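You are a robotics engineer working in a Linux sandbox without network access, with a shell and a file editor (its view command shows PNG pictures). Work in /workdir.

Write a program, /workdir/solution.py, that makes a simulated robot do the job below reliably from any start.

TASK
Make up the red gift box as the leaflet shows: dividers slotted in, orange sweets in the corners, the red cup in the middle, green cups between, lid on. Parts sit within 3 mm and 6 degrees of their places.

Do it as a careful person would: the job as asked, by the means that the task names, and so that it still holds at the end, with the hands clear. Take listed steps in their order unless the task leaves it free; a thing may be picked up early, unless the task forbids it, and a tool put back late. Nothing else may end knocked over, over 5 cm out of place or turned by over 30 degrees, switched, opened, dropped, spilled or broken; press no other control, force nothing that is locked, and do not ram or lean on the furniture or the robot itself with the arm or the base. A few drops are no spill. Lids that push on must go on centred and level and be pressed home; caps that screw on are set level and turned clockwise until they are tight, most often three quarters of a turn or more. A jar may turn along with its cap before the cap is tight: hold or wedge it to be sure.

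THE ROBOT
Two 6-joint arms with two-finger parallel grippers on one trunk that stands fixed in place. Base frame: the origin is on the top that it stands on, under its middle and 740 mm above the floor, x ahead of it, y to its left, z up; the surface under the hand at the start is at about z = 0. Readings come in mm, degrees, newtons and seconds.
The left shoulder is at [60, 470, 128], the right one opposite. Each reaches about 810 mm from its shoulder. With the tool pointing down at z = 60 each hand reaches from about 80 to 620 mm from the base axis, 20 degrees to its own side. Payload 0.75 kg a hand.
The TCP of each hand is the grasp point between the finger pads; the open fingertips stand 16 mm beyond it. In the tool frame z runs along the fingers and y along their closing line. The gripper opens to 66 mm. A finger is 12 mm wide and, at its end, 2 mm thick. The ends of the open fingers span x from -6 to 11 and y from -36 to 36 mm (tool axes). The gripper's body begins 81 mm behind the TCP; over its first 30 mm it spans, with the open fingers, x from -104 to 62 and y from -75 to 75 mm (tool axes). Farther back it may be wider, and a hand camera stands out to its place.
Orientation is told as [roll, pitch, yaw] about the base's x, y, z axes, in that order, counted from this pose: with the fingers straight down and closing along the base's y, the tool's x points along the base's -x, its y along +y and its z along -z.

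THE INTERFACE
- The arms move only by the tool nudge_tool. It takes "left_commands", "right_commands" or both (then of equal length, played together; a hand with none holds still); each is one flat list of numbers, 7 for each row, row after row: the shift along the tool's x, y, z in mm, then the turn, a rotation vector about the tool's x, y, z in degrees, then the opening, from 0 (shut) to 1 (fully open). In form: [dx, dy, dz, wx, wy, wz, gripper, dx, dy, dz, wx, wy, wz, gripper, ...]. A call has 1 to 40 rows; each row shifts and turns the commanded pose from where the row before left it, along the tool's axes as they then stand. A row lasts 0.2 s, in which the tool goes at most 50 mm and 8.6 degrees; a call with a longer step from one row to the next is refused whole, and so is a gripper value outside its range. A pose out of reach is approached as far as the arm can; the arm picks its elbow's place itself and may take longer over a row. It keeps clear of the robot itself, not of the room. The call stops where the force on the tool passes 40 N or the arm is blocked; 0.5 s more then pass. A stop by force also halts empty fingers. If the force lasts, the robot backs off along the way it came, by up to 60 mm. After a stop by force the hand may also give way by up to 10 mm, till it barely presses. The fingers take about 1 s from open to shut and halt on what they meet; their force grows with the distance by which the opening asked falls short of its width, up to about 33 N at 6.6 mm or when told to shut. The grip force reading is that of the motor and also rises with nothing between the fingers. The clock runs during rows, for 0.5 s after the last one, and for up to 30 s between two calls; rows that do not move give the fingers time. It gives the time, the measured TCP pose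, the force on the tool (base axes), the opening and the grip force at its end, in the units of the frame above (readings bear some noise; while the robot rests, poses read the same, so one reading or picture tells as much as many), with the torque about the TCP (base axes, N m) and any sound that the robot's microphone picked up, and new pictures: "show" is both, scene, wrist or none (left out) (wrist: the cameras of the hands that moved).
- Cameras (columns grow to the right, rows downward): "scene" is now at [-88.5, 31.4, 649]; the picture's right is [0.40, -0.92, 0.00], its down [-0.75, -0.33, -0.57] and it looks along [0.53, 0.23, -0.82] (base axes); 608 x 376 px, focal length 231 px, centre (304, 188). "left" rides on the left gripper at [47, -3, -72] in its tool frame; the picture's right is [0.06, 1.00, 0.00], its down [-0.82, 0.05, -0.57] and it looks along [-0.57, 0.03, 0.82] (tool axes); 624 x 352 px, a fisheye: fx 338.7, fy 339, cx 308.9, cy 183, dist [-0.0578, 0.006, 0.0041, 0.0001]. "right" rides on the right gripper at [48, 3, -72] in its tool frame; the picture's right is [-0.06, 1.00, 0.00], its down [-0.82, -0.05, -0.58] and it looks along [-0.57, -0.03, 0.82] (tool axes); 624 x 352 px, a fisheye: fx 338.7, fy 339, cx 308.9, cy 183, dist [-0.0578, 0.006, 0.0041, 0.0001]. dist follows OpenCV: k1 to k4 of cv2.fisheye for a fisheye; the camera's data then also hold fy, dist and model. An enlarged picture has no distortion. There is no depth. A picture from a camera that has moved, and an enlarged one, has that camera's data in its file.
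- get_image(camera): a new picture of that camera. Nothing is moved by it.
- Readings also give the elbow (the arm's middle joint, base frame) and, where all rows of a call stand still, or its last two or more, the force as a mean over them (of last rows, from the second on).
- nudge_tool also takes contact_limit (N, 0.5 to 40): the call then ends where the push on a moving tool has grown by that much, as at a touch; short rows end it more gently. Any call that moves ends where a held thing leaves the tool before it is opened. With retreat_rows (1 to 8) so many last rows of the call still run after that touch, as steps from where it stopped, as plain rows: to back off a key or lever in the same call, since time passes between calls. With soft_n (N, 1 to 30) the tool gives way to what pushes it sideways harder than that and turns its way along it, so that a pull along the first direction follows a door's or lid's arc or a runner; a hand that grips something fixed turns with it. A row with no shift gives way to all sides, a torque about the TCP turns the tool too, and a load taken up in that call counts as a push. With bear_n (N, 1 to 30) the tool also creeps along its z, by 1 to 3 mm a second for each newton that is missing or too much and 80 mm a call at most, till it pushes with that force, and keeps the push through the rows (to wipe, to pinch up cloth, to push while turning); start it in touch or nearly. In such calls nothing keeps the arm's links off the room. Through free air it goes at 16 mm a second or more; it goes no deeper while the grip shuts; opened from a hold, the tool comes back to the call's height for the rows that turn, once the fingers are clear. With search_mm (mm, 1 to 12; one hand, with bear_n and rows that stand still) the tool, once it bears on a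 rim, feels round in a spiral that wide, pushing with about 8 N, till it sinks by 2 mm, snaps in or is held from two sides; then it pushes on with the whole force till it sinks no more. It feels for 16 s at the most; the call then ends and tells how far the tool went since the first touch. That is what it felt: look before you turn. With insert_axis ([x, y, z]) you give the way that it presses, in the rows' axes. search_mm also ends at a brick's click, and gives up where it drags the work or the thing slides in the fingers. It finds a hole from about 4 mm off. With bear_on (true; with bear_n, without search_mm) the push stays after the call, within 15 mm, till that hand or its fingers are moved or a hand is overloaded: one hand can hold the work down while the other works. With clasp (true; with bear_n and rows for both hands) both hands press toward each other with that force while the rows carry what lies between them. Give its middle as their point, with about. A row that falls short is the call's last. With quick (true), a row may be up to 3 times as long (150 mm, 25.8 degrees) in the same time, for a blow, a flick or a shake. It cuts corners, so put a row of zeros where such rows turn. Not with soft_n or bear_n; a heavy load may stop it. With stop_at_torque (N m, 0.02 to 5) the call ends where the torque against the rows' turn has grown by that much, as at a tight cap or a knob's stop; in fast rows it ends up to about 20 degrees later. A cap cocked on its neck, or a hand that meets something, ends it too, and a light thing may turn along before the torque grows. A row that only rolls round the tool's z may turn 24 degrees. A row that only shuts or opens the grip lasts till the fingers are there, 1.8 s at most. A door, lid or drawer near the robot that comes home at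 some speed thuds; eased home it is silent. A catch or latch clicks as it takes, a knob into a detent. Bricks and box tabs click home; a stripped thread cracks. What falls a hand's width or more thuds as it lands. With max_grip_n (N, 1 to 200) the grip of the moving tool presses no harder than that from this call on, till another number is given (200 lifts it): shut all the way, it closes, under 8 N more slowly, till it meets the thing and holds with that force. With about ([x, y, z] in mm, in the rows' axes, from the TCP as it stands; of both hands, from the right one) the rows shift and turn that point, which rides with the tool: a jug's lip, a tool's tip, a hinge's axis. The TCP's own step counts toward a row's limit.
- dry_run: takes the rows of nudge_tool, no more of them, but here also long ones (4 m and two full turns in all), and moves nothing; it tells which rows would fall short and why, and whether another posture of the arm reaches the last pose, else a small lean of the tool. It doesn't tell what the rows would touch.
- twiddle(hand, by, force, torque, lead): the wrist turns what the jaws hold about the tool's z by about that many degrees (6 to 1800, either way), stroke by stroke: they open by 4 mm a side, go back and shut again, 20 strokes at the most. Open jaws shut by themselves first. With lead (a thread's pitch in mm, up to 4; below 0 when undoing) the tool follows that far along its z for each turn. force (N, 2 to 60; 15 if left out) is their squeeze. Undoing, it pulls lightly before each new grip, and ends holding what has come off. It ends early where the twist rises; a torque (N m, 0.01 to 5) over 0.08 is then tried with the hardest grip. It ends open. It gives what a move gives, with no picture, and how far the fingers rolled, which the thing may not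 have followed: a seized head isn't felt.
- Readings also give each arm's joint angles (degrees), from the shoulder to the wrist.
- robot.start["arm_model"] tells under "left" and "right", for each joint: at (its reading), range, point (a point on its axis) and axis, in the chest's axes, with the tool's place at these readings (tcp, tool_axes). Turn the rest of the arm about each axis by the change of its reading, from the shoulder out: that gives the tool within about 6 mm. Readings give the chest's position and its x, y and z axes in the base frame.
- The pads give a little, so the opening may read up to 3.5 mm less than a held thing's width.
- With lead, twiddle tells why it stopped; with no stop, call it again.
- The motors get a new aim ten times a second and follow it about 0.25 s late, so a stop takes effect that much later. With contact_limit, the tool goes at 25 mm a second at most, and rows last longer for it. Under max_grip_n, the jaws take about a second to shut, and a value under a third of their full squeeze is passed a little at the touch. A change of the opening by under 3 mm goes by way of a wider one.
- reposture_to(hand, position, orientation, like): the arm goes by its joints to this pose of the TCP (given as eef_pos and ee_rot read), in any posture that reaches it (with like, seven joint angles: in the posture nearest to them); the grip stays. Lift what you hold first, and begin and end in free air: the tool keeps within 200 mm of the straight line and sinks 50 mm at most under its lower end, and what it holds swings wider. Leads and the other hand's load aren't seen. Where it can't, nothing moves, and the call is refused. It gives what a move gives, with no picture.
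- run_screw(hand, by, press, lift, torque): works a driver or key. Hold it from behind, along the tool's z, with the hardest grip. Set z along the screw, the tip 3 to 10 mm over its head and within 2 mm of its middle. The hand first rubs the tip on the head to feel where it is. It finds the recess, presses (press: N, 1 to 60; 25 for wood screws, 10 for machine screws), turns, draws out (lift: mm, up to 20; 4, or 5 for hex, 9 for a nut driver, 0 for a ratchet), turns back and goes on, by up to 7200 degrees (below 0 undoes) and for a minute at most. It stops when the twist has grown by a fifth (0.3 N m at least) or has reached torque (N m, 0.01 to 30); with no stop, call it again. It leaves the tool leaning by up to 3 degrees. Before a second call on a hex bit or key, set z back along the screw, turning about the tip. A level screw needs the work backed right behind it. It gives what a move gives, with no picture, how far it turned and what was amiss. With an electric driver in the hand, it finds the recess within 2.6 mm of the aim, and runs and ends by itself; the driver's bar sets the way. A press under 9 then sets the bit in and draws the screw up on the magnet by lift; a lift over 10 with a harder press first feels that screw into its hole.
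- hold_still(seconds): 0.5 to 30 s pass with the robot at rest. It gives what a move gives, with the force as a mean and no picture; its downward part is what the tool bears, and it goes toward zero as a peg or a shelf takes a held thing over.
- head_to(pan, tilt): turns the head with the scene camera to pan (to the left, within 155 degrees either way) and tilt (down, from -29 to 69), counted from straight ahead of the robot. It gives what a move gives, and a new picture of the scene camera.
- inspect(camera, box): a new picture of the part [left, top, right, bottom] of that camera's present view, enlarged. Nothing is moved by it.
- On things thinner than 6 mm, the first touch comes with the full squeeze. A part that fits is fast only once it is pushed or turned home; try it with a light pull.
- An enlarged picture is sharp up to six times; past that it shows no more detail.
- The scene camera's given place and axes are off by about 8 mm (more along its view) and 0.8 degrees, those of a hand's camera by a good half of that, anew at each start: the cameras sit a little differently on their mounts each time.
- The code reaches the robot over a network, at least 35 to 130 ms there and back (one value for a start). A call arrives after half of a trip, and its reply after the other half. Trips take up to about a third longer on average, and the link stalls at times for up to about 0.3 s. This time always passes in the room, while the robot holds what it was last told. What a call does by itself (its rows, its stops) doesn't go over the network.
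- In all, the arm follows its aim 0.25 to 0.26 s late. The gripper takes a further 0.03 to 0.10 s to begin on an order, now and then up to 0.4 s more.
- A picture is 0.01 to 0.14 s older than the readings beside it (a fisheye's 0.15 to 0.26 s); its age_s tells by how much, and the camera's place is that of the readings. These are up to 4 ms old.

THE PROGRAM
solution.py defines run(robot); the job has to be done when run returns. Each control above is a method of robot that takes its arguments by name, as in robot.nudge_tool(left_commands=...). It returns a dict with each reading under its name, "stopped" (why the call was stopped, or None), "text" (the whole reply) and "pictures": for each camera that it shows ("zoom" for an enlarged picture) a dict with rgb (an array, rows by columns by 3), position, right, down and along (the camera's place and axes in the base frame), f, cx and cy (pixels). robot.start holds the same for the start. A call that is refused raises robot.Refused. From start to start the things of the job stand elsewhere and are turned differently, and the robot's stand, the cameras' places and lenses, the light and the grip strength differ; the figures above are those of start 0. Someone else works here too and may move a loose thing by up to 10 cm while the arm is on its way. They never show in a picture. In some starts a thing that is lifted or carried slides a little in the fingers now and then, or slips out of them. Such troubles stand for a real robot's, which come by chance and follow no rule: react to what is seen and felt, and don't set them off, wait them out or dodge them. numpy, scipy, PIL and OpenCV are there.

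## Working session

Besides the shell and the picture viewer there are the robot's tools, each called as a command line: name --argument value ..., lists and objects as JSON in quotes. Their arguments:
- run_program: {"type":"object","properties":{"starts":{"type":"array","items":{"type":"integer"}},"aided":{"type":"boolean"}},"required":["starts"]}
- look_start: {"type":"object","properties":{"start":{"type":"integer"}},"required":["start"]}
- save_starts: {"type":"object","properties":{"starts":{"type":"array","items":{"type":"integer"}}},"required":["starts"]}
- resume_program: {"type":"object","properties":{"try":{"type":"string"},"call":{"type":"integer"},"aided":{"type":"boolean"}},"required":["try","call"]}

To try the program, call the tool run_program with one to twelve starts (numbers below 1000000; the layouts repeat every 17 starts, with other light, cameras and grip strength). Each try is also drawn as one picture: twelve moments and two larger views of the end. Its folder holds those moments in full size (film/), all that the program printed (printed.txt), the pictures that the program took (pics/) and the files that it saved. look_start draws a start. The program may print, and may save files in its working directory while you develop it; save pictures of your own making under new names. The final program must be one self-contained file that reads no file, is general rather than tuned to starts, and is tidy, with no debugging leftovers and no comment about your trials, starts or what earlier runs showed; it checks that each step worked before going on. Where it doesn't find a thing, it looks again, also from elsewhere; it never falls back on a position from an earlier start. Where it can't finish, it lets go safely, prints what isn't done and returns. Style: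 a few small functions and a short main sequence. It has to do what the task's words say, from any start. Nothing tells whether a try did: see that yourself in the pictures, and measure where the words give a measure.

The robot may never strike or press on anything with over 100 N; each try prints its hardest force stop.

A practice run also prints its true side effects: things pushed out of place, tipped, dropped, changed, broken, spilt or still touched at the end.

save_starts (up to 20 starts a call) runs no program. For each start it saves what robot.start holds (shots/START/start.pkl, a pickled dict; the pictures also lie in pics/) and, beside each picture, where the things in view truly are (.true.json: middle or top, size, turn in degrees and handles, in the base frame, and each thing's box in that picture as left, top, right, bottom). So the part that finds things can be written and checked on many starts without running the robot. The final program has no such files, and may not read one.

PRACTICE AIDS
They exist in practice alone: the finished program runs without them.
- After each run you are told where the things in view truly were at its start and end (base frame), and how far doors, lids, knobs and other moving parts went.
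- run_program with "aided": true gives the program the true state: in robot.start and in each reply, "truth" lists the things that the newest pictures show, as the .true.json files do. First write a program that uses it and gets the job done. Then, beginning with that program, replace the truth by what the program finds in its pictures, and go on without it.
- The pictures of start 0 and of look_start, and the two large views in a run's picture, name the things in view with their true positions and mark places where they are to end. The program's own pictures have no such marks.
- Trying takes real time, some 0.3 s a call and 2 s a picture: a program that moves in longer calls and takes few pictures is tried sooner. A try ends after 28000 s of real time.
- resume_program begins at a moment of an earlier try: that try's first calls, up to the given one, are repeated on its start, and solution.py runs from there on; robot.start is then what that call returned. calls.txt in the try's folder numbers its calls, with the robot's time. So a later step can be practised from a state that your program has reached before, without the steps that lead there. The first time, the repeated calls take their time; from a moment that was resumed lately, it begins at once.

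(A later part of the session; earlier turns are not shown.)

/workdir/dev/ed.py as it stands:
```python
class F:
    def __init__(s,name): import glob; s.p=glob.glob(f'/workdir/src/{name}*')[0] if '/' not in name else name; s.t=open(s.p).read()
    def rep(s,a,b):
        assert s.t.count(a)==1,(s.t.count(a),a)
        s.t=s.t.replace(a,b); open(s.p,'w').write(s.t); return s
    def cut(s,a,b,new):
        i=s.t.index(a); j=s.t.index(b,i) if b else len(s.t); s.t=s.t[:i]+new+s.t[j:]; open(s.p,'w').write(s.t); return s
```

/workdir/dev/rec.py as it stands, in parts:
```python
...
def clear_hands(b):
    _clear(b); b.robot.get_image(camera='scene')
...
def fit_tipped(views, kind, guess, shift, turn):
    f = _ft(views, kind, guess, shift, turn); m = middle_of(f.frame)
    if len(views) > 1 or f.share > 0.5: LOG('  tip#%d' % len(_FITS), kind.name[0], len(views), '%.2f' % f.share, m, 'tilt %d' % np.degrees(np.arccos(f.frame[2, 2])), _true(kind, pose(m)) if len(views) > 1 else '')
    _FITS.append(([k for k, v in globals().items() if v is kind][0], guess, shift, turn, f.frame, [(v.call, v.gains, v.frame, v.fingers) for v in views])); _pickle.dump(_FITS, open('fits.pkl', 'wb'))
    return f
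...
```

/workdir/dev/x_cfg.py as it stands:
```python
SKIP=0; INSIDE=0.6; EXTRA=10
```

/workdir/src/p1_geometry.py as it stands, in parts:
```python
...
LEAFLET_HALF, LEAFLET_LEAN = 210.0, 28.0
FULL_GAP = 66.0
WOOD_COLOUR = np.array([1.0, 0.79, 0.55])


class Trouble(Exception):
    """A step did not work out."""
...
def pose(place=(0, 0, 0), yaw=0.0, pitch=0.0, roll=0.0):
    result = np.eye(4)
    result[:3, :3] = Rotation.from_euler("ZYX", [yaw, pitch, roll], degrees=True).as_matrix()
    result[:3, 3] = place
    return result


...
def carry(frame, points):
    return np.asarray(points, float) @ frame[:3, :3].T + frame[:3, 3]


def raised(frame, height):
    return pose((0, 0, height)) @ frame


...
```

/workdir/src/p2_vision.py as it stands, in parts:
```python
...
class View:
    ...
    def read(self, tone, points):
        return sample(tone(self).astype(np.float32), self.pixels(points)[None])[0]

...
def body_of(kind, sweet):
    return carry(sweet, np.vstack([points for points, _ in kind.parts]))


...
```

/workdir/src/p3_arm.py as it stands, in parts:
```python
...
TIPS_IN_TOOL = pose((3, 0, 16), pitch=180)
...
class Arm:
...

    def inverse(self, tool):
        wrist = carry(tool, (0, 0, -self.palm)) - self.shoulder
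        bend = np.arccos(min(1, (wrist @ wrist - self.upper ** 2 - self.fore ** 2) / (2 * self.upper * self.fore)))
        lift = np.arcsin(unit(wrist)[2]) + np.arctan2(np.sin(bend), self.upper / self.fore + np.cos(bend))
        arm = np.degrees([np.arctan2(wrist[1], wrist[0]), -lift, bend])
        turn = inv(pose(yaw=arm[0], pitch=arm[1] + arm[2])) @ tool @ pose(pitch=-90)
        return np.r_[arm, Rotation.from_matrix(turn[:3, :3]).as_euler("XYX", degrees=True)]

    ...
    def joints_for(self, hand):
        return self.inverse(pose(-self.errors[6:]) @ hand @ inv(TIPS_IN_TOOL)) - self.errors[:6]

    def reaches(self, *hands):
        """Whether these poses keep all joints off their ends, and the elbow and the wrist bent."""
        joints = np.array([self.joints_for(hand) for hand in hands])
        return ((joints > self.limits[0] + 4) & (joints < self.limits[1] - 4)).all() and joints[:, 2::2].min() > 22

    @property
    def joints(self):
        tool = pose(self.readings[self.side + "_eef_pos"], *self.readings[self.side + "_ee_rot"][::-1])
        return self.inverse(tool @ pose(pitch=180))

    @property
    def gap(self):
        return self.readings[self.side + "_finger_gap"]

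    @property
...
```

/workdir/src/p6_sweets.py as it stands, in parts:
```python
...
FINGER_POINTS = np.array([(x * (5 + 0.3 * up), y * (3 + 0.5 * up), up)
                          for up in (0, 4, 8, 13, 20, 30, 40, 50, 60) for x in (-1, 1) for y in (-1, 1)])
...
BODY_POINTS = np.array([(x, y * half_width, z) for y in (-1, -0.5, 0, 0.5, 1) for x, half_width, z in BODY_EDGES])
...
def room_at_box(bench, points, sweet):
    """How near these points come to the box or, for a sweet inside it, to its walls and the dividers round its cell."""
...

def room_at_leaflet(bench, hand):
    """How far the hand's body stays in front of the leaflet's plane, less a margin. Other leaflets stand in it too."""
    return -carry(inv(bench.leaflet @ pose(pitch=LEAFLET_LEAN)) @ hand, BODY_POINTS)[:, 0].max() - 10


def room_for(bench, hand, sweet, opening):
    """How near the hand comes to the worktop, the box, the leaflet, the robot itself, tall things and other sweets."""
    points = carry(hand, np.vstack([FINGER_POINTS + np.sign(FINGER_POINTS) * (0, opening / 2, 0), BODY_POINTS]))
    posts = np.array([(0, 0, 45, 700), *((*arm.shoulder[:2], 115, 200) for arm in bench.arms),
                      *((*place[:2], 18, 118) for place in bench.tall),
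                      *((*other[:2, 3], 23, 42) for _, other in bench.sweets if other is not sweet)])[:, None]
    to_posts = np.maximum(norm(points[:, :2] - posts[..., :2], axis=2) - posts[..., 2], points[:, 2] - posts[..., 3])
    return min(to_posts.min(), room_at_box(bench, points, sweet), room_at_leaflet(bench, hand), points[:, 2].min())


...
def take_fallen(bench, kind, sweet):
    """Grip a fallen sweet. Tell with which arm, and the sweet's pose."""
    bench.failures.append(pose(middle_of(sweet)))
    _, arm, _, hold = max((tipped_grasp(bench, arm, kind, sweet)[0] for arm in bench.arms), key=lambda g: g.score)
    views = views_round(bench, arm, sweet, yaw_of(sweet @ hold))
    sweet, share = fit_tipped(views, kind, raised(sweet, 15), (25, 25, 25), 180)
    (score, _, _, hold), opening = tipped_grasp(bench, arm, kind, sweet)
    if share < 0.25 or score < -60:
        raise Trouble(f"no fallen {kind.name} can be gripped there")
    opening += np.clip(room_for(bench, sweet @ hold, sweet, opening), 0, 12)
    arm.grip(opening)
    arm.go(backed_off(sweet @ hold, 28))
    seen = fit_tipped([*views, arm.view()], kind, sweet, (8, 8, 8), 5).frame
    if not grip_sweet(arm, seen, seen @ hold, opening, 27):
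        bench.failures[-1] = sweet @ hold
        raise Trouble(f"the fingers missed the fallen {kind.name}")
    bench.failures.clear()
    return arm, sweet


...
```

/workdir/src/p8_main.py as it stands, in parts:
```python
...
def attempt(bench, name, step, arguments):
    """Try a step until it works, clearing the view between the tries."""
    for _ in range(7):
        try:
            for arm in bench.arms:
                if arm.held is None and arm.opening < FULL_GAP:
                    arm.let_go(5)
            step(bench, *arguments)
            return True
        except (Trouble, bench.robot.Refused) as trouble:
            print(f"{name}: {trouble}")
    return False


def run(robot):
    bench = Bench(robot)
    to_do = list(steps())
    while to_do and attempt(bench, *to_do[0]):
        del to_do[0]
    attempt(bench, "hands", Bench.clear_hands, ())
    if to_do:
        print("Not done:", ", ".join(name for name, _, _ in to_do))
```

```bash
cd /workdir && cp -r src dev/src_036 && python - <<'E'
exec(open('dev/ed.py').read())
F('p3').cut('    def reaches(self','    @property\n    def joints','''    def reaches(self, *hands):
        """Whether these poses keep the joints off their ends, elbow and wrist bent, and the arm ahead of the trunk."""
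        joints = np.array([self.joints_for(hand) for hand in hands])
        in_range = ((joints > self.limits[0] + 4) & (joints < self.limits[1] - 4)).all()
        x, y, _ = np.linspace([self.shoulder], [self.wrist(hand @ inv(TIPS_IN_TOOL)) for hand in hands], 30).T
        return in_range and joints[:, 2::2].min() > 22 and np.hypot(x.clip(0), y).min() > 85

''').rep('''    def inverse(self, tool):
        wrist = carry(tool, (0, 0, -self.palm)) - self.shoulder
''','''    def wrist(self, tool):
        return carry(tool, (0, 0, -self.palm))

    def inverse(self, tool):
        wrist = self.wrist(tool) - self.shoulder
''')
F('p6').rep('''    points = carry(hand, np.vstack([FINGER_POINTS + np.sign(FINGER_POINTS) * (0, opening / 2, 0), BODY_POINTS]))
''','''    fingers, body = carry(hand, FINGER_POINTS + np.sign(FINGER_POINTS) * (0, opening / 2, 0)), carry(hand, BODY_POINTS)
    points = np.vstack([fingers, body])
''').rep('''    return min(to_posts.min(), room_at_box(bench, points, sweet), room_at_leaflet(bench, hand), points[:, 2].min())
''','''    to_worktop = min(fingers[:, 2].min() + 7, body[:, 2].min())
    return min(to_posts.min(), to_worktop, room_at_box(bench, points, sweet), room_at_leaflet(bench, body))
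''').rep('''def room_at_leaflet(bench, hand):
    """How far the hand's body stays in front of the leaflet's plane, less a margin. Other leaflets stand in it too."""
    return -carry(inv(bench.leaflet @ pose(pitch=LEAFLET_LEAN)) @ hand, BODY_POINTS)[:, 0].max() - 10
''','''def room_at_leaflet(bench, points):
    """How far these points stay in front of the leaflet's plane, less a margin. Other leaflets stand in it too."""
    return -carry(inv(bench.leaflet @ pose(pitch=LEAFLET_LEAN)), points)[:, 0].max() - 10
''').rep('''    sweet, share = fit_tipped(views, kind, raised(sweet, 15), (25, 25, 25), 180)
''','''    sweet, share = fit_tipped(views, kind, raised(sweet, 15), (25, 25, 25), 180)
''').rep('''    opening += np.clip(room_for(bench, sweet @ hold, sweet, opening), 0, 12)
''','''    bench.failures[-1] = sweet @ hold
    opening += np.clip(room_for(bench, sweet @ hold, sweet, opening), 0, 12)
''').rep('''        bench.failures[-1] = sweet @ hold
        raise Trouble(f"the fingers missed the fallen''','''        raise Trouble(f"the fingers missed the fallen''')
E
awk -F'[][]' '$2>=560 && $2<=715' runs/036_start356/log.txt | grep -v settle | cut -c1-260
```

```text
[567]   fit#492 box 0.96 [-0.4 -1.0 0.1 -0.3 0.1 0.4] at [258.6 -19.6 0.1] true 254 -6 26 y-90 t0
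[567]   fit#493 orange sweet 0.93 [0.9 -0.2 -0.5 0.0 0.0 -0.0] at [201.7 40.8 5.6] true 196 52 25 y6 t0
[567]   fit#494 orange sweet 0.75 [0.3 -0.3 -0.4 0.0 0.0 -0.0] at [202.0 40.4 5.2] true 196 52 25 y6 t0
[567] STEP orange sweet -1 -1
[577]   sweets o66,-317
[580]   fit#502 orange sweet 0.82 [2.7 0.2 -4.0 -0.0 0.0 -0.0] at [69.1 -316.8 -2.3] true 67 -307 19 y108 t0
[587]     grip right 39.9
[589] PRINT orange sweet: stopped in row 5 (right hand): the held thing left the tool; the commanded pose is now the measured one
[602]   sweets
[602]   tip#519 o 1 0.92 [31.1 -332.1 24.7] tilt 152 
[602]   PLAN left score -100.0 room -26.0 lean -121 hand [-24.6 40.7 -28.1] op 43 mid in hand [1.1 -0.3 -4.5] in box [-225.5 -314.3 24.8]
[602]   PLAN right score -3.0 room 14.0 lean -158 hand [80.0 44.8 -7.8] op 42 mid in hand [1.1 -0.4 4.1] in box [-225.5 -314.3 24.8]
[606]   fit#526 box 0.00 [-0.0 0.0 -0.0 -0.0 -0.0 0.0] at [258.7 -19.3 0.0] true 254 -6 26 y-90 t0
[609]   fit#527 box 0.00 [-0.0 0.0 -0.0 -0.0 -0.0 0.0] at [258.7 -19.3 0.0] true 254 -6 26 y-90 t0
[610]   tip#528 o 3 0.69 [33.8 -331.0 17.9] tilt 162 true 30 -323 19 y179 t150
[610]   PLAN right score -1.4 room 14.0 lean -153 hand [77.6 44.4 0.5] op 42 mid in hand [0.7 0.0 1.1] in box [-222.8 -313.2 18.0]
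[614]   tip#529 o 4 0.80 [33.7 -331.8 19.3] tilt 157 true 30 -323 19 y179 t150
[620]     grip right 39.8
[637]   sweets
[637]   tip#547 o 1 0.87 [118.1 -180.1 18.7] tilt 113 
[637]   PLAN left score 5.0 room 14.0 lean 87 hand [-43.7 -31.0 0.0] op 47 mid in hand [-2.9 -1.9 4.3] in box [-139.5 -161.7 18.7]
[637]   PLAN right score 7.7 room 14.0 lean 75 hand [-12.2 -38.1 -0.0] op 42 mid in hand [-1.5 -0.3 3.3] in box [-139.5 -161.7 18.7]
[640]   fit#554 box 0.93 [1.6 1.8 -1.3 0.1 0.1 0.1] at [260.3 -17.5 -1.3] true 254 -6 26 y-90 t0
[643]   fit#555 box 1.00 [-1.3 -1.1 -0.3 -0.3 0.2 -0.0] at [257.4 -20.4 -0.3] true 254 -6 26 y-90 t0
[644]   tip#556 o 3 0.81 [118.6 -179.2 15.2] tilt 114 true 115 -168 19 y-94 t110
[644]   PLAN right score 4.7 room 14.0 lean 76 hand [-12.2 -38.3 0.3] op 42 mid in hand [-1.5 -0.3 -1.4] in box [-139.0 -160.8 15.2]
[648]   tip#557 o 4 0.91 [118.4 -179.1 19.7] tilt 114 true 115 -168 19 y-94 t110
[654]     grip right 38.5
[656] PRINT orange sweet: stopped in row 4 (right hand): the held thing left the tool; the commanded pose is now the measured one
[669]   sweets
[669]   tip#575 o 1 0.83 [123.7 -177.3 18.7] tilt 120 
[669]   PLAN left score 4.3 room 13.9 lean 89 hand [-31.9 -37.8 0.0] op 47 mid in hand [-3.0 -1.8 4.5] in box [-133.9 -158.9 18.7]
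[669]   PLAN right score 7.4 room 14.0 lean 83 hand [14.8 -38.1 -0.3] op 42 mid in hand [-3.7 0.3 4.9] in box [-133.9 -158.9 18.7]
[672]   fit#582 box 0.97 [1.8 -0.7 -3.0 -0.4 -0.3 -0.2] at [260.4 -20.1 -3.0] true 254 -6 26 y-90 t0
[675]   fit#583 box 0.96 [-1.2 2.5 -1.0 0.8 0.5 0.3] at [257.4 -16.8 -1.0] true 254 -6 26 y-90 t0
[678]   fit#584 box 0.92 [-0.8 -1.3 -0.9 -0.8 -0.6 -0.1] at [257.9 -20.6 -0.9] true 254 -6 26 y-90 t0
[679]   tip#585 o 4 0.75 [121.7 -177.6 12.9] tilt 114 true 119 -165 19 y-95 t109
[679]   PLAN right score 2.4 room 14.0 lean 72 hand [-7.4 -41.6 0.4] op 42 mid in hand [-3.6 -0.4 -3.0] in box [-135.9 -159.2 12.9]
[683]   tip#586 o 5 0.79 [122.1 -178.7 20.8] tilt 113 true 119 -165 19 y-95 t109
[690]     grip right 36.1
[692] PRINT orange sweet: stopped in row 3 (right hand): the held thing left the tool; the commanded pose is now the measured one
[705]   sweets
[705]   tip#603 o 1 0.77 [130.2 -171.8 18.2] tilt 131 
[705]   tip#607 o 1 0.50 [129.6 -159.9 25.9] tilt 121 
[705]   PLAN left score 7.8 room 14.0 lean 92 hand [-27.3 -39.5 0.0] op 43 mid in hand [-1.6 -0.0 2.7] in box [-127.5 -153.3 18.2]
[705]   PLAN right score 7.2 room 14.0 lean 94 hand [-27.2 -36.7 -0.2] op 43 mid in hand [-1.6 0.0 2.7] in box [-127.5 -153.3 18.2]
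[709]   fit#610 box 0.97 [-0.6 -0.8 0.1 -0.6 -0.7 0.4] at [258.1 -20.1 0.1] true 254 -6 26 y-90 t0
[712] NOTE nudge_tool ["left hand out of reach, approached as far as the arm can: row 15 (row 15: the arm would meet the robot's body; short by 3.0 mm and 1.0 degrees)"]
[713] REFUSED reposture_to it found no way there; nothing moved
[713] PRINT orange sweet: it found no way there; nothing moved
```

```bash
cd /workdir && python - <<'E'
exec(open('dev/ed.py').read())
F('p6').rep('''    sweet, share = fit_tipped(views, kind, raised(sweet, 15), (25, 25, 25), 180)
''','''    sweet, share = fit_tipped(views, kind, raised(sweet, 15), (25, 25, 25), 180)
    sweet = raised(sweet, max(0, -body_of(kind, sweet)[:, 2].min()))
''').rep('''    for _ in range(7):
        bench.clear_hands()''','''    for _ in range(TRIES):
        bench.clear_hands()''')
F('p1').rep('''FULL_GAP = 66.0
''','''FULL_GAP = 66.0
TRIES = 10
''')
F('p8').rep('for _ in range(7):','for _ in range(TRIES):').rep('''", ".join(name for name, _, _ in to_do))''','''", ".join(dict.fromkeys(name for name, _, _ in to_do)))''')
E
cat src/p8_main.py; ./build.sh dev/rec.py dev/x_drop2.py dev/x_cfg.py; awk 'length>120' src/*.py
```

```text
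# ---------------------------------------------------------------- the job

def steps():
    """What there is to do, in the leaflet's order: a name, a function and its arguments."""
    yield "finding the box", Bench.calibrate, ()
    for yaw, side in ((-90, -1), (-90, 1), (0, -1), (0, 1)):
        yield "divider", put_divider, (pose(yaw=yaw) @ pose((0, side * GROOVE, FLOOR_Z + DIVIDER_HALF[2])), yaw != 0)
    for kind, x, y in FILLING_ORDER:
        yield kind.name, put_sweet, (kind, x, y)
    for kind, x, y in FILLING_ORDER:
        yield f"last check of the {kind.name}", put_sweet, (kind, x, y)
    yield "lid", put_lid, ()


def attempt(bench, name, step, arguments):
    """Try a step until it works, clearing the view between the tries."""
    for _ in range(TRIES):
        try:
            for arm in bench.arms:
                if arm.held is None and arm.opening < FULL_GAP:
                    arm.let_go(5)
            step(bench, *arguments)
            return True
        except (Trouble, bench.robot.Refused) as trouble:
            print(f"{name}: {trouble}")
    return False


def run(robot):
    bench = Bench(robot)
    to_do = list(steps())
    while to_do and attempt(bench, *to_do[0]):
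        del to_do[0]
    attempt(bench, "hands", Bench.clear_hands, ())
    if to_do:
        print("Not done:", ", ".join(dict.fromkeys(name for name, _, _ in to_do)))
built 1676 lines
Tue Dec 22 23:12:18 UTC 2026
```

run_program --starts '[357,360,363,366,369,373]' --aided true

```text
start 357: the program ran to its end; ended at 1444 s after 878 calls; force stops 0; side effects: gb rings2 is still touched; picture: runs/037_start357/film.png
truly, at the start (base frame, mm): red gift box middle [322.0, 109.0, 26.0], turned -93.0 degrees; gold divider middle [237.0, 340.0, 22.0], turned -88.0 degrees; gold divider middle [273.0, 341.0, 22.0], turned -88.0 degrees; gold divider middle [309.0, 343.0, 22.0], turned -88.0 degrees; gold divider middle [345.0, 344.0, 22.0], turned -88.0 degrees; orange laddu middle [272.0, -95.0, 23.0], turned -43.0 degrees; orange laddu middle [189.0, -241.0, 19.0], turned 164.0 degrees; orange laddu middle [271.0, -209.0, 23.0], turned -175.0 degrees; orange laddu middle [399.0, -49.0, 23.0], turned -144.0 degrees; cup of fried rings middle [82.0, 102.0, 16.0], turned -165.0 degrees; cup of fried rings middle [344.0, -207.0, 20.0], turned -34.0 degrees; cup of fried rings middle [413.0, -121.0, 20.0], turned 33.0 degrees; cup of fried rings middle [188.0, -117.0, 16.0], turned 165.0 degrees; cup of fried coils middle [417.0, -206.0, 20.0], turned 107.0 degrees; window lid middle [490.0, 328.0, 17.0], turned -89.0 degrees; square steel tray middle [342.0, -134.0, 6.0], turned -89.0 degrees
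truly, at the end (base frame, mm): red gift box middle [329.0, 114.0, 26.0], turned -96.0 degrees; gold divider middle [300.0, 117.0, 20.0], turned -96.0 degrees; gold divider middle [358.0, 111.0, 20.0], turned -96.0 degrees; gold divider middle [332.0, 144.0, 20.0], turned -6.0 degrees; gold divider middle [327.0, 85.0, 20.0], turned -6.0 degrees; orange laddu middle [272.0, -95.0, 23.0], turned -43.0 degrees; orange laddu middle [189.0, -241.0, 19.0], turned 164.0 degrees; orange laddu middle [271.0, -209.0, 23.0], turned -175.0 degrees; orange laddu middle [399.0, -49.0, 23.0], turned -144.0 degrees; cup of fried rings middle [388.0, 108.0, 22.0], turned 168.0 degrees; cup of fried rings middle [324.0, 55.0, 22.0], turned -64.0 degrees; cup of fried rings middle [156.0, 39.0, 97.0], turned -138.0 degrees; cup of fried rings middle [335.0, 173.0, 22.0], turned -151.0 degrees; cup of fried coils middle [330.0, 113.0, 22.0], turned 155.0 degrees; window lid middle [490.0, 328.0, 17.0], turned -89.0 degrees; brass barrel middle [335.0, -365.0, 57.0], turned -90.0 degrees

start 360: the program ran to its end; ended at 2260 s after 1259 calls; force stops 0; side effects: none; picture: runs/037_start360/film.png
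truly, at the start (base frame, mm): red gift box middle [325.0, -8.0, 26.0], turned -89.0 degrees; gold divider middle [211.0, 236.0, 22.0], turned -94.0 degrees; gold divider middle [247.0, 233.0, 22.0], turned -94.0 degrees; gold divider middle [283.0, 231.0, 22.0], turned -94.0 degrees; gold divider middle [319.0, 228.0, 22.0], turned -94.0 degrees; orange laddu middle [119.0, -24.0, 19.0], turned -166.0 degrees; orange laddu middle [285.0, -201.0, 23.0], turned 38.0 degrees; orange laddu middle [122.0, -208.0, 19.0], turned 150.0 degrees; orange laddu middle [150.0, -109.0, 19.0], turned 94.0 degrees; cup of fried rings middle [79.0, -310.0, 16.0], turned 37.0 degrees; cup of fried rings middle [281.0, -283.0, 20.0], turned -30.0 degrees; cup of fried rings middle [383.0, -175.0, 20.0], turned 11.0 degrees; cup of fried rings middle [383.0, -248.0, 20.0], turned 58.0 degrees; cup of fried coils middle [467.0, -400.0, 16.0], turned 130.0 degrees; window lid middle [519.0, 205.0, 17.0], turned -91.0 degrees; square steel tray middle [310.0, -247.0, 6.0], turned -91.0 degrees
truly, at the end (base frame, mm): red gift box middle [310.0, 38.0, 26.0], turned -90.0 degrees; gold divider middle [340.0, 38.0, 20.0], turned -90.0 degrees; gold divider middle [280.0, 38.0, 20.0], turned -90.0 degrees; gold divider middle [310.0, 68.0, 20.0], turned 0.0 degrees; gold divider middle [310.0, 9.0, 20.0], turned 0.0 degrees; orange laddu middle [119.0, -24.0, 19.0], turned -166.0 degrees; orange laddu middle [366.0, 98.0, 25.0], turned 112.0 degrees; orange laddu middle [122.0, -208.0, 19.0], turned 150.0 degrees; orange laddu middle [150.0, -109.0, 19.0], turned 94.0 degrees; cup of fried rings middle [252.0, 39.0, 22.0], turned -122.0 degrees; cup of fried rings middle [312.0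, 97.0, 22.0], turned 18.0 degrees; cup of fried rings middle [369.0, 37.0, 22.0], turned -161.0 degrees; cup of fried rings middle [310.0, -21.0, 22.0], turned 81.0 degrees; cup of fried coils middle [312.0, 37.0, 22.0], turned 145.0 degrees; window lid middle [519.0, 205.0, 17.0], turned -91.0 degrees; brass barrel middle [335.0, -465.0, 57.0], turned -90.0 degrees

start 363: the program ran to its end; ended at 2151 s after 1321 calls; force stops 0; side effects: none; picture: runs/037_start363/film.png
truly, at the start (base frame, mm): red gift box middle [344.0, -2.0, 26.0], turned -87.0 degrees; gold divider middle [213.0, 224.0, 22.0], turned -85.0 degrees; gold divider middle [249.0, 228.0, 22.0], turned -85.0 degrees; gold divider middle [285.0, 231.0, 22.0], turned -85.0 degrees; gold divider middle [321.0, 234.0, 22.0], turned -85.0 degrees; orange laddu middle [92.0, -49.0, 19.0], turned -63.0 degrees; orange laddu middle [309.0, -239.0, 23.0], turned 131.0 degrees; orange laddu middle [473.0, -412.0, 19.0], turned 11.0 degrees; orange laddu middle [46.0, -256.0, 19.0], turned 163.0 degrees; cup of fried rings middle [76.0, -133.0, 16.0], turned -133.0 degrees; cup of fried rings middle [313.0, -310.0, 20.0], turned -35.0 degrees; cup of fried rings middle [278.0, -151.0, 20.0], turned -132.0 degrees; cup of fried rings middle [386.0, -237.0, 20.0], turned 59.0 degrees; cup of fried coils middle [386.0, -310.0, 20.0], turned 106.0 degrees; window lid middle [465.0, 225.0, 17.0], turned -93.0 degrees; square steel tray middle [313.0, -237.0, 6.0], turned -90.0 degrees
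truly, at the end (base frame, mm): red gift box middle [332.0, -7.0, 26.0], turned -90.0 degrees; gold divider middle [361.0, -6.0, 20.0], turned -90.0 degrees; gold divider middle [302.0, -7.0, 20.0], turned -90.0 degrees; gold divider middle [332.0, 23.0, 20.0], turned 0.0 degrees; gold divider middle [332.0, -37.0, 20.0], turned 0.0 degrees; orange laddu middle [391.0, -64.0, 25.0], turned 33.0 degrees; orange laddu middle [388.0, 52.0, 25.0], turned -82.0 degrees; orange laddu middle [273.0, -67.0, 25.0], turned -65.0 degrees; orange laddu middle [272.0, 53.0, 25.0], turned 93.0 degrees; cup of fried rings middle [273.0, -8.0, 22.0], turned 66.0 degrees; cup of fried rings middle [332.0, -67.0, 22.0], turned 32.0 degrees; cup of fried rings middle [392.0, -7.0, 22.0], turned 113.0 degrees; cup of fried rings middle [330.0, 53.0, 22.0], turned -134.0 degrees; cup of fried coils middle [333.0, -8.0, 22.0], turned 7.0 degrees; window lid middle [465.0, 225.0, 17.0], turned -93.0 degrees; brass barrel middle [335.0, -465.0, 57.0], turned -90.0 degrees

start 366: the program ran to its end; ended at 1981 s after 1069 calls; force stops 0; side effects: none; picture: runs/037_start366/film.png
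truly, at the start (base frame, mm): 
truly, at the end (base frame, mm): red gift box middle [252.0, -10.0, 26.0], turned -92.0 degrees; gold divider middle [223.0, -9.0, 20.0], turned -92.0 degrees; gold divider middle [282.0, -11.0, 20.0], turned -92.0 degrees; gold divider middle [253.0, 19.0, 20.0], turned -2.0 degrees; gold divider middle [252.0, -39.0, 20.0], turned -3.0 degrees; orange laddu middle [240.0, -164.0, 23.0], turned 90.0 degrees; orange laddu middle [453.0, -426.0, 19.0], turned 67.0 degrees; orange laddu middle [110.0, -101.0, 19.0], turned -178.0 degrees; orange laddu middle [302.0, -194.0, 23.0], turned 55.0 degrees; cup of fried rings middle [312.0, -12.0, 22.0], turned -22.0 degrees; cup of fried rings middle [254.0, 50.0, 22.0], turned -175.0 degrees; cup of fried rings middle [250.0, -70.0, 22.0], turned 69.0 degrees; cup of fried rings middle [185.0, -61.0, 25.0], turned -75.0 degrees; cup of fried coils middle [253.0, -9.0, 22.0], turned 131.0 degrees; window lid middle [507.0, 224.0, 17.0], turned -93.0 degrees; brass barrel middle [335.0, -465.0, 57.0], turned -90.0 degrees

start 369: the program ran to its end; ended at 1535 s after 985 calls; force stops 0; side effects: none; picture: runs/037_start369/film.png
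truly, at the start (base frame, mm): 
truly, at the end (base frame, mm): red gift box middle [320.0, 10.0, 26.0], turned 93.0 degrees; gold divider middle [350.0, 12.0, 20.0], turned -87.0 degrees; gold divider middle [291.0, 9.0, 20.0], turned -87.0 degrees; gold divider middle [319.0, 39.0, 20.0], turned 3.0 degrees; gold divider middle [322.0, -19.0, 20.0], turned 3.0 degrees; orange laddu middle [383.0, -47.0, 25.0], turned 27.0 degrees; orange laddu middle [376.0, 72.0, 25.0], turned -58.0 degrees; orange laddu middle [263.0, -50.0, 25.0], turned -55.0 degrees; orange laddu middle [258.0, 65.0, 25.0], turned -172.0 degrees; cup of fried rings middle [262.0, 8.0, 22.0], turned -120.0 degrees; cup of fried rings middle [380.0, 13.0, 22.0], turned -81.0 degrees; cup of fried rings middle [317.0, 70.0, 22.0], turned 75.0 degrees; cup of fried rings middle [322.0, -48.0, 22.0], turned 162.0 degrees; cup of fried coils middle [319.0, 11.0, 22.0], turned -67.0 degrees; window lid middle [485.0, 236.0, 17.0], turned -94.0 degrees; brass barrel middle [335.0, -465.0, 57.0], turned -90.0 degrees

start 373: the program ran to its end; ended at 1115 s after 662 calls; force stops 0; side effects: none; picture: runs/037_start373/film.png
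truly, at the start (base frame, mm): red gift box middle [255.0, -5.0, 26.0], turned -90.0 degrees; gold divider middle [67.0, 227.0, 22.0], turned -104.0 degrees; gold divider middle [101.0, 218.0, 22.0], turned -104.0 degrees; gold divider middle [136.0, 209.0, 22.0], turned -104.0 degrees; gold divider middle [171.0, 200.0, 22.0], turned -104.0 degrees; orange laddu middle [400.0, 13.0, 19.0], turned -174.0 degrees; orange laddu middle [67.0, -307.0, 19.0], turned 108.0 degrees; orange laddu middle [227.0, -172.0, 23.0], turned 161.0 degrees; orange laddu middle [80.0, -167.0, 19.0], turned -149.0 degrees; cup of fried rings middle [81.0, 66.0, 16.0], turned -153.0 degrees; cup of fried rings middle [263.0, -310.0, 20.0], turned -35.0 degrees; cup of fried rings middle [316.0, -151.0, 20.0], turned 72.0 degrees; cup of fried rings middle [300.0, -243.0, 20.0], turned 168.0 degrees; cup of fried coils middle [373.0, -411.0, 16.0], turned 105.0 degrees; window lid middle [436.0, 217.0, 17.0], turned -93.0 degrees; brass barrel middle [285.0, -465.0, 57.0], turned -90.0 degrees
truly, at the end (base frame, mm): red gift box middle [258.0, -14.0, 26.0], turned -86.0 degrees; gold divider middle [287.0, -11.0, 20.0], turned -86.0 degrees; gold divider middle [229.0, -16.0, 20.0], turned -86.0 degrees; gold divider middle [260.0, -43.0, 20.0], turned 4.0 degrees; gold divider middle [256.0, 16.0, 20.0], turned 4.0 degrees; orange laddu middle [400.0, 13.0, 19.0], turned -174.0 degrees; orange laddu middle [67.0, -307.0, 19.0], turned 108.0 degrees; orange laddu middle [227.0, -172.0, 23.0], turned 161.0 degrees; orange laddu middle [80.0, -167.0, 19.0], turned -149.0 degrees; cup of fried rings middle [81.0, 66.0, 16.0], turned -153.0 degrees; cup of fried rings middle [263.0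, -310.0, 20.0], turned -35.0 degrees; cup of fried rings middle [316.0, -151.0, 20.0], turned 72.0 degrees; cup of fried rings middle [328.0, -77.0, 25.0], turned -103.0 degrees; cup of fried coils middle [259.0, -16.0, 22.0], turned 140.0 degrees; window lid middle [436.0, 217.0, 17.0], turned -93.0 degrees; brass barrel middle [285.0, -465.0, 57.0], turned -90.0 degrees
```

```bash
cd /workdir && for s in 357 360 366 373; do echo "== $s"; grep -E "PRINT|STEP|REFUSED|NOTE" runs/037_start$s/log.txt | cut -c1-170 | tail -32; done
```

```text
== 357
[849] NOTE nudge_tool ['left hand out of reach, approached as far as the arm can: row 2 (row 2: joint 5 at its end (1 is at the shoulder); short by 7.0 mm and 0.0 degrees
[850] PRINT green cup: the hand fell short of its aim
[851] NOTE nudge_tool ['left hand out of reach, approached as far as the arm can: row 2 (row 2: joint 5 at its end (1 is at the shoulder); short by 8.0 mm and 0.0 degrees
[852] PRINT green cup: the hand fell short of its aim
[853] NOTE nudge_tool ['left hand out of reach, approached as far as the arm can: row 2 (row 2: joint 5 at its end (1 is at the shoulder); short by 9.0 mm and 0.0 degrees
[854] PRINT green cup: the hand fell short of its aim
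[855] NOTE nudge_tool ['left hand out of reach, approached as far as the arm can: row 2 (row 2: joint 5 at its end (1 is at the shoulder); short by 8.0 mm and 0.0 degrees
[856] PRINT green cup: the hand fell short of its aim
[857] NOTE nudge_tool ['left hand out of reach, approached as far as the arm can: row 2 (row 2: joint 5 at its end (1 is at the shoulder); short by 8.0 mm and 0.0 degrees
[858] PRINT green cup: the hand fell short of its aim
[858] STEP hands
[859] NOTE nudge_tool ['left hand out of reach, approached as far as the arm can: row 2 (row 2: joint 5 at its end (1 is at the shoulder); short by 6.0 mm and 0.0 degrees
[860] PRINT hands: the hand fell short of its aim
[861] NOTE nudge_tool ['left hand out of reach, approached as far as the arm can: row 2 (row 2: joint 5 at its end (1 is at the shoulder); short by 9.0 mm and 0.0 degrees
[862] PRINT hands: the hand fell short of its aim
[863] NOTE nudge_tool ['left hand out of reach, approached as far as the arm can: row 2 (row 2: joint 5 at its end (1 is at the shoulder); short by 9.0 mm and 0.0 degrees
[864] PRINT hands: the hand fell short of its aim
[865] NOTE nudge_tool ['left hand out of reach, approached as far as the arm can: row 2 (row 2: joint 5 at its end (1 is at the shoulder); short by 8.0 mm and 0.0 degrees
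[866] PRINT hands: the hand fell short of its aim
[867] NOTE nudge_tool ['left hand out of reach, approached as far as the arm can: row 2 (row 2: joint 5 at its end (1 is at the shoulder); short by 8.0 mm and 0.0 degrees
[868] PRINT hands: the hand fell short of its aim
[869] NOTE nudge_tool ['left hand out of reach, approached as far as the arm can: row 2 (row 2: joint 5 at its end (1 is at the shoulder); short by 7.0 mm and 0.0 degrees
[870] PRINT hands: the hand fell short of its aim
[871] NOTE nudge_tool ['left hand out of reach, approached as far as the arm can: row 2 (row 2: joint 5 at its end (1 is at the shoulder); short by 7.0 mm and 0.0 degrees
[872] PRINT hands: the hand fell short of its aim
[873] NOTE nudge_tool ['left hand out of reach, approached as far as the arm can: row 2 (row 2: joint 5 at its end (1 is at the shoulder); short by 6.0 mm and 0.0 degrees
[874] PRINT hands: the hand fell short of its aim
[875] NOTE nudge_tool ['left hand out of reach, approached as far as the arm can: row 2 (row 2: joint 5 at its end (1 is at the shoulder); short by 9.0 mm and 0.0 degrees
[876] PRINT hands: the hand fell short of its aim
[877] NOTE nudge_tool ['left hand out of reach, approached as far as the arm can: row 2 (row 2: joint 5 at its end (1 is at the shoulder); short by 9.0 mm and 0.0 degrees
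[878] PRINT hands: the hand fell short of its aim
[878] PRINT Not done: green cup, orange sweet, last check of the red cup, last check of the green cup, last check of the orange sweet, lid
== 360
[3] STEP finding the box
[40] STEP divider [-29.5 -0.0] True
[93] STEP divider [29.5 0.0] True
[156] STEP divider [0.0 -29.5] False
[214] STEP divider [0.0 29.5] False
[264] STEP red cup 0 0
[285] NOTE nudge_tool ['heard: thud']
[287] PRINT red cup: DROPPED
[319] STEP green cup 1 0
[339] NOTE nudge_tool ['heard: thud']
[341] PRINT green cup: DROPPED
[388] STEP green cup 0 1
[411] PRINT green cup: DROPPED
[530] STEP green cup 0 -1
[553] PRINT green cup: DROPPED
[603] STEP green cup -1 0
[627] PRINT green cup: DROPPED
[660] PRINT green cup: stopped in row 4 (left hand): the held thing left the tool; the commanded pose is now the measured one
[699] PRINT green cup: stopped in row 4 (left hand): the held thing left the tool; the commanded pose is now the measured one
[802] STEP orange sweet 1 1
[824] PRINT orange sweet: DROPPED
[945] PRINT orange sweet: stopped in row 4 (left hand): the held thing left the tool; the commanded pose is now the measured one
[980] PRINT orange sweet: stopped in row 4 (left hand): the held thing left the tool; the commanded pose is now the measured one
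[1015] PRINT orange sweet: stopped in row 4 (left hand): the held thing left the tool; the commanded pose is now the measured one
[1051] PRINT orange sweet: stopped in row 4 (left hand): the held thing left the tool; the commanded pose is now the measured one
[1132] PRINT orange sweet: stopped in row 4 (left hand): the held thing left the tool; the commanded pose is now the measured one
[1164] PRINT orange sweet: stopped in row 4 (left hand): the held thing left the tool; the commanded pose is now the measured one
[1228] PRINT orange sweet: the box is no longer where it was
[1243] PRINT orange sweet: the box is no longer where it was
[1255] PRINT orange sweet: the box is no longer where it was
[1255] STEP hands
[1259] PRINT Not done: orange sweet, last check of the red cup, last check of the green cup, last check of the orange sweet, lid
== 366
[3] STEP finding the box
[40] STEP divider [-29.5 -0.0] True
[98] STEP divider [29.5 0.0] True
[150] STEP divider [0.0 -29.5] False
[206] STEP divider [0.0 29.5] False
[256] STEP red cup 0 0
[275] NOTE nudge_tool ['heard: thud']
[277] PRINT red cup: DROPPED
[307] STEP green cup 1 0
[329] PRINT green cup: DROPPED
[358] STEP green cup 0 1
[380] NOTE nudge_tool ['heard: thud']
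[382] PRINT green cup: DROPPED
[415] STEP green cup 0 -1
[440] PRINT green cup: DROPPED
[646] STEP green cup -1 0
[670] PRINT green cup: DROPPED
[706] PRINT green cup: stopped in row 4 (right hand): the held thing left the tool; the commanded pose is now the measured one
[749] PRINT green cup: stopped in row 4 (right hand): the held thing left the tool; the commanded pose is now the measured one
[793] PRINT green cup: stopped in row 4 (left hand): the held thing left the tool; the commanded pose is now the measured one
[866] PRINT green cup: stopped in row 1 (right hand): the held thing left the tool; the commanded pose is now the measured one
[901] NOTE reposture_to ['stopped (right hand): the held thing left the tool; the commanded pose is now the measured one']
[901] PRINT green cup: stopped in row 4 (right hand): the held thing left the tool; the commanded pose is now the measured one
[945] PRINT green cup: stopped in row 4 (right hand): the held thing left the tool; the commanded pose is now the measured one
[979] PRINT green cup: stopped in row 4 (right hand): the held thing left the tool; the commanded pose is now the measured one
[1018] PRINT green cup: stopped in row 3 (right hand): the held thing left the tool; the commanded pose is now the measured one
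[1061] PRINT green cup: stopped in row 1 (right hand): the held thing left the tool; the commanded pose is now the measured one
[1061] STEP hands
[1069] PRINT Not done: green cup, orange sweet, last check of the red cup, last check of the green cup, last check of the orange sweet, lid
== 373
[3] STEP finding the box
[40] STEP divider [-29.5 -0.0] True
[94] STEP divider [29.5 0.0] True
[148] STEP divider [0.0 -29.5] False
[202] STEP divider [0.0 29.5] False
[260] STEP red cup 0 0
[278] NOTE nudge_tool ['heard: thud']
[280] PRINT red cup: DROPPED
[310] STEP green cup 1 0
[332] PRINT green cup: DROPPED
[365] PRINT green cup: stopped in row 3 (right hand): the held thing left the tool; the commanded pose is now the measured one
[401] PRINT green cup: stopped in row 4 (left hand): the held thing left the tool; the commanded pose is now the measured one
[437] PRINT green cup: stopped in row 4 (right hand): the held thing left the tool; the commanded pose is now the measured one
[479] PRINT green cup: stopped in row 3 (right hand): the held thing left the tool; the commanded pose is now the measured one
[520] PRINT green cup: stopped in row 4 (left hand): the held thing left the tool; the commanded pose is now the measured one
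[552] PRINT green cup: stopped in row 4 (left hand): the held thing left the tool; the commanded pose is now the measured one
[594] PRINT green cup: stopped in row 4 (right hand): the held thing left the tool; the commanded pose is now the measured one
[622] PRINT green cup: stopped in row 5 (left hand): the held thing left the tool; the commanded pose is now the measured one
[654] PRINT green cup: stopped in row 4 (left hand): the held thing left the tool; the commanded pose is now the measured one
[654] STEP hands
[662] PRINT Not done: green cup, orange sweet, last check of the red cup, last check of the green cup, last check of the orange sweet, lid
```

```bash
cd /workdir && awk -F'[][]' '$2>=730 && $2<=845' runs/037_start357/log.txt | grep -v "settle\|fit#.* box" | cut -c1-230; echo; awk -F'[][]' '$2>=330 && $2<=660' runs/037_start373/log.txt | grep -E "tip#.* true|grip|PRINT|PLAN" | grep -B3 -A1 grip | cut -c1-200
```

```text
[737]   fit#664 green cup 0.62 [1.0 -0.2 0.8 0.0 0.0 0.0] at [342.4 59.1 6.8] true 324 55 22 y-64 t0
[737] STEP green cup -1 0
[747]   sweets o209,-238 g434,-116 o418,-44 o292,-206 o291,-92
[750]   fit#675 green cup 1.00 [-7.8 -2.1 1.7 -0.0 0.0 0.0] at [426.4 -118.4 3.8] true 413 -121 20 y33 t0
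[755]     grip right 40.8
[772]   sweets o209,-238 g190,-5 o292,-206 o418,-44 o291,-92
[775]   fit#685 green cup 0.98 [1.9 0.1 -1.8 -0.0 0.0 -0.0] at [192.8 -5.1 0.1] true 174 -7 16 y-27 t0
[779]     grip left 40.0
[783] PRINT green cup: DROPPED
[793]   sweets o209,-238 o292,-206 o418,-44 o291,-92
[793]   tip#700 g 1 0.77 [172.7 36.0 20.8] tilt 173 
[793]   PLAN left score 4.6 room 14.0 lean -144 hand [-114.9 39.9 -0.0] op 43 mid in hand [-3.6 -0.8 10.7] in box [-166.2 -96.6 20.8]
[793]   PLAN right score 6.7 room 14.1 lean 130 hand [106.7 -49.8 -1.7] op 43 mid in hand [3.2 0.9 10.8] in box [-166.2 -96.6 20.8]
[803]   tip#717 g 4 0.78 [174.5 35.3 15.6] tilt 179 true 157 35 16 y-137 t180
[803]   PLAN right score 1.0 room 14.0 lean 137 hand [103.0 -42.0 0.3] op 43 mid in hand [5.9 -0.0 1.6] in box [-164.3 -97.1 15.6]
[807]   tip#718 g 5 0.75 [173.8 35.3 15.7] tilt 177 true 157 35 16 y-137 t180
[810] REFUSED nudge_tool row 1 steps farther than a row can; nothing moved
[810] PRINT green cup: row 1 steps farther than a row can; nothing moved
[823]   sweets o209,-239 o292,-206 o418,-44 o291,-92
[823]   tip#732 g 1 0.77 [172.2 35.8 21.9] tilt 173 
[823]   PLAN left score 5.0 room 14.0 lean 149 hand [-95.2 -29.3 2.1] op 43 mid in hand [3.2 -0.8 11.6] in box [-166.6 -96.8 21.9]
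[823]   PLAN right score 5.0 room 14.5 lean -138 hand [-72.6 40.0 2.0] op 43 mid in hand [-2.7 -0.9 11.4] in box [-166.6 -96.8 21.9]
[833]   tip#749 g 4 0.70 [174.7 37.0 14.6] tilt 177 true 157 35 16 y-137 t180
[833]   PLAN left score 0.5 room 14.0 lean -147 hand [-70.6 30.6 1.4] op 43 mid in hand [-4.7 -0.0 2.6] in box [-164.3 -95.4 14.7]
[837]   tip#750 g 5 0.78 [174.6 37.2 15.5] tilt 176 true 157 35 16 y-137 t180
[842]     grip left 40.1
[843] NOTE nudge_tool ['left hand out of reach, approached as far as the arm can: row 10 (row 10: joint 5 at its end (1 is at the shoulder); short by 9.0 mm and 0.0 degrees)']
[844] PRINT green cup: the hand fell short of its aim
[845] NOTE nudge_tool ['left hand out of reach, approached as far as the arm can: row 2 (row 2: joint 5 at its end (1 is at the shoulder); short by 5.0 mm and 0.0 degrees)']

[351]   tip#410 g 4 0.62 [329.0 -70.0 20.6] tilt 103 true 317 -59 26 y-102 t82
[351]   PLAN right score -11.3 room 0.2 lean 70 hand [-47.0 -26.8 13.1] op 48 mid in hand [-4.7 -1.4 -6.1] in box [65.2 -54.0 21.6]
[355]   tip#411 g 5 0.55 [329.3 -69.4 29.4] tilt 98 true 317 -59 26 y-102 t82
[362]     grip right 42.1
[365] PRINT green cup: stopped in row 3 (right hand): the held thing left the tool; the commanded pose is now the measured one
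--
[383]   tip#442 g 2 0.63 [330.2 -78.1 26.5] tilt 82 true 323 -67 25 y-110 t83
[383]   PLAN left score -6.8 room -0.5 lean -66 hand [-162.0 14.4 21.8] op 43 mid in hand [-8.0 0.0 -7.1] in box [66.4 -60.5 26.5]
[388]   tip#443 g 3 0.70 [329.8 -76.6 25.2] tilt 81 true 323 -67 25 y-110 t83
[398]     grip left 38.4
[401] PRINT green cup: stopped in row 4 (left hand): the held thing left the tool; the commanded pose is now the measured one
--
[424]   tip#475 g 4 0.72 [332.0 -64.2 24.1] tilt 88 true 323 -54 25 y-105 t83
[424]   PLAN right score -10.7 room -0.6 lean -71 hand [178.5 17.4 -5.6] op 43 mid in hand [-5.6 0.8 -10.7] in box [67.9 -52.0 24.1]
[428]   tip#476 g 5 0.76 [331.8 -64.7 24.6] tilt 85 true 323 -54 25 y-105 t83
[434]     grip right 37.8
[437] PRINT green cup: stopped in row 4 (right hand): the held thing left the tool; the commanded pose is now the measured one
--
[460]   tip#508 g 4 0.75 [329.9 -73.4 26.8] tilt 83 true 322 -63 25 y-106 t83
[460]   PLAN right score -6.4 room 0.1 lean -67 hand [174.3 16.8 4.1] op 43 mid in hand [-8.0 -0.0 -9.9] in box [66.5 -58.4 26.7]
[464]   tip#509 g 5 0.77 [330.0 -73.2 25.6] tilt 84 true 322 -63 25 y-106 t83
[476]     grip right 38.3
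[479] PRINT green cup: stopped in row 3 (right hand): the held thing left the tool; the commanded pose is now the measured one
--
[500]   tip#541 g 3 0.52 [338.8 -82.1 25.5] tilt 96 true 323 -72 25 y-90 t83
[500]   PLAN left score -17.6 room -0.2 lean -131 hand [-36.6 -33.8 -1.8] op 48 mid in hand [2.9 1.8 -10.0] in box [74.2 -63.8 25.5]
[505]   tip#542 g 4 0.42 [340.3 -83.1 23.7] tilt 95 true 323 -72 25 y-90 t83
[518]     grip left 42.2
[520] PRINT green cup: stopped in row 4 (left hand): the held thing left the tool; the commanded pose is now the measured one
--
[538]   tip#573 g 2 0.57 [334.8 -86.0 25.8] tilt 85 true 327 -74 25 y-84 t83
[538]   PLAN left score -10.3 room 0.1 lean -79 hand [-157.2 2.6 23.1] op 43 mid in hand [-5.9 0.8 -9.6] in box [66.9 -65.5 25.8]
[543]   tip#574 g 3 0.68 [333.7 -84.5 25.4] tilt 83 true 327 -74 25 y-84 t83
[549]     grip left 37.2
[552] PRINT green cup: stopped in row 4 (left hand): the held thing left the tool; the commanded pose is now the measured one
--
[575]   tip#607 g 4 0.59 [337.2 -87.4 18.6] tilt 93 true 321 -71 25 y-135 t83
[575]   PLAN right score -23.5 room -2.9 lean 112 hand [94.8 -0.8 -23.3] op 48 mid in hand [-4.3 -1.5 -8.6] in box [69.2 -67.2 20.6]
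[579]   tip#608 g 5 0.57 [336.6 -87.0 24.5] tilt 95 true 321 -71 25 y-135 t83
[591]     grip right 37.5
[594] PRINT green cup: stopped in row 4 (right hand): the held thing left the tool; the commanded pose is now the measured one
--
[612]   tip#639 g 2 0.51 [334.2 -80.6 26.1] tilt 77 true 326 -70 25 y-149 t83
[612]   PLAN left score -1.4 room 0.5 lean 54 hand [-56.8 -23.1 -0.0] op 43 mid in hand [7.0 -0.0 -7.3] in box [63.0 -59.4 26.1]
[616]   tip#640 g 3 0.42 [335.7 -81.2 24.1] tilt 78 true 326 -70 25 y-149 t83
[620]     grip left 40.0
[622] PRINT green cup: stopped in row 5 (left hand): the held thing left the tool; the commanded pose is now the measured one
--
[640]   tip#671 g 2 0.46 [335.6 -85.3 24.8] tilt 77 true 326 -74 25 y-132 t83
[640]   PLAN left score -2.8 room 0.9 lean -55 hand [140.8 22.7 2.7] op 43 mid in hand [-4.8 -0.8 -5.6] in box [64.0 -64.0 24.8]
[645]   tip#672 g 3 0.60 [333.0 -82.0 26.5] tilt 81 true 326 -74 25 y-132 t83
[651]     grip left 38.4
[654] PRINT green cup: stopped in row 4 (left hand): the held thing left the tool; the commanded pose is now the measured one
```

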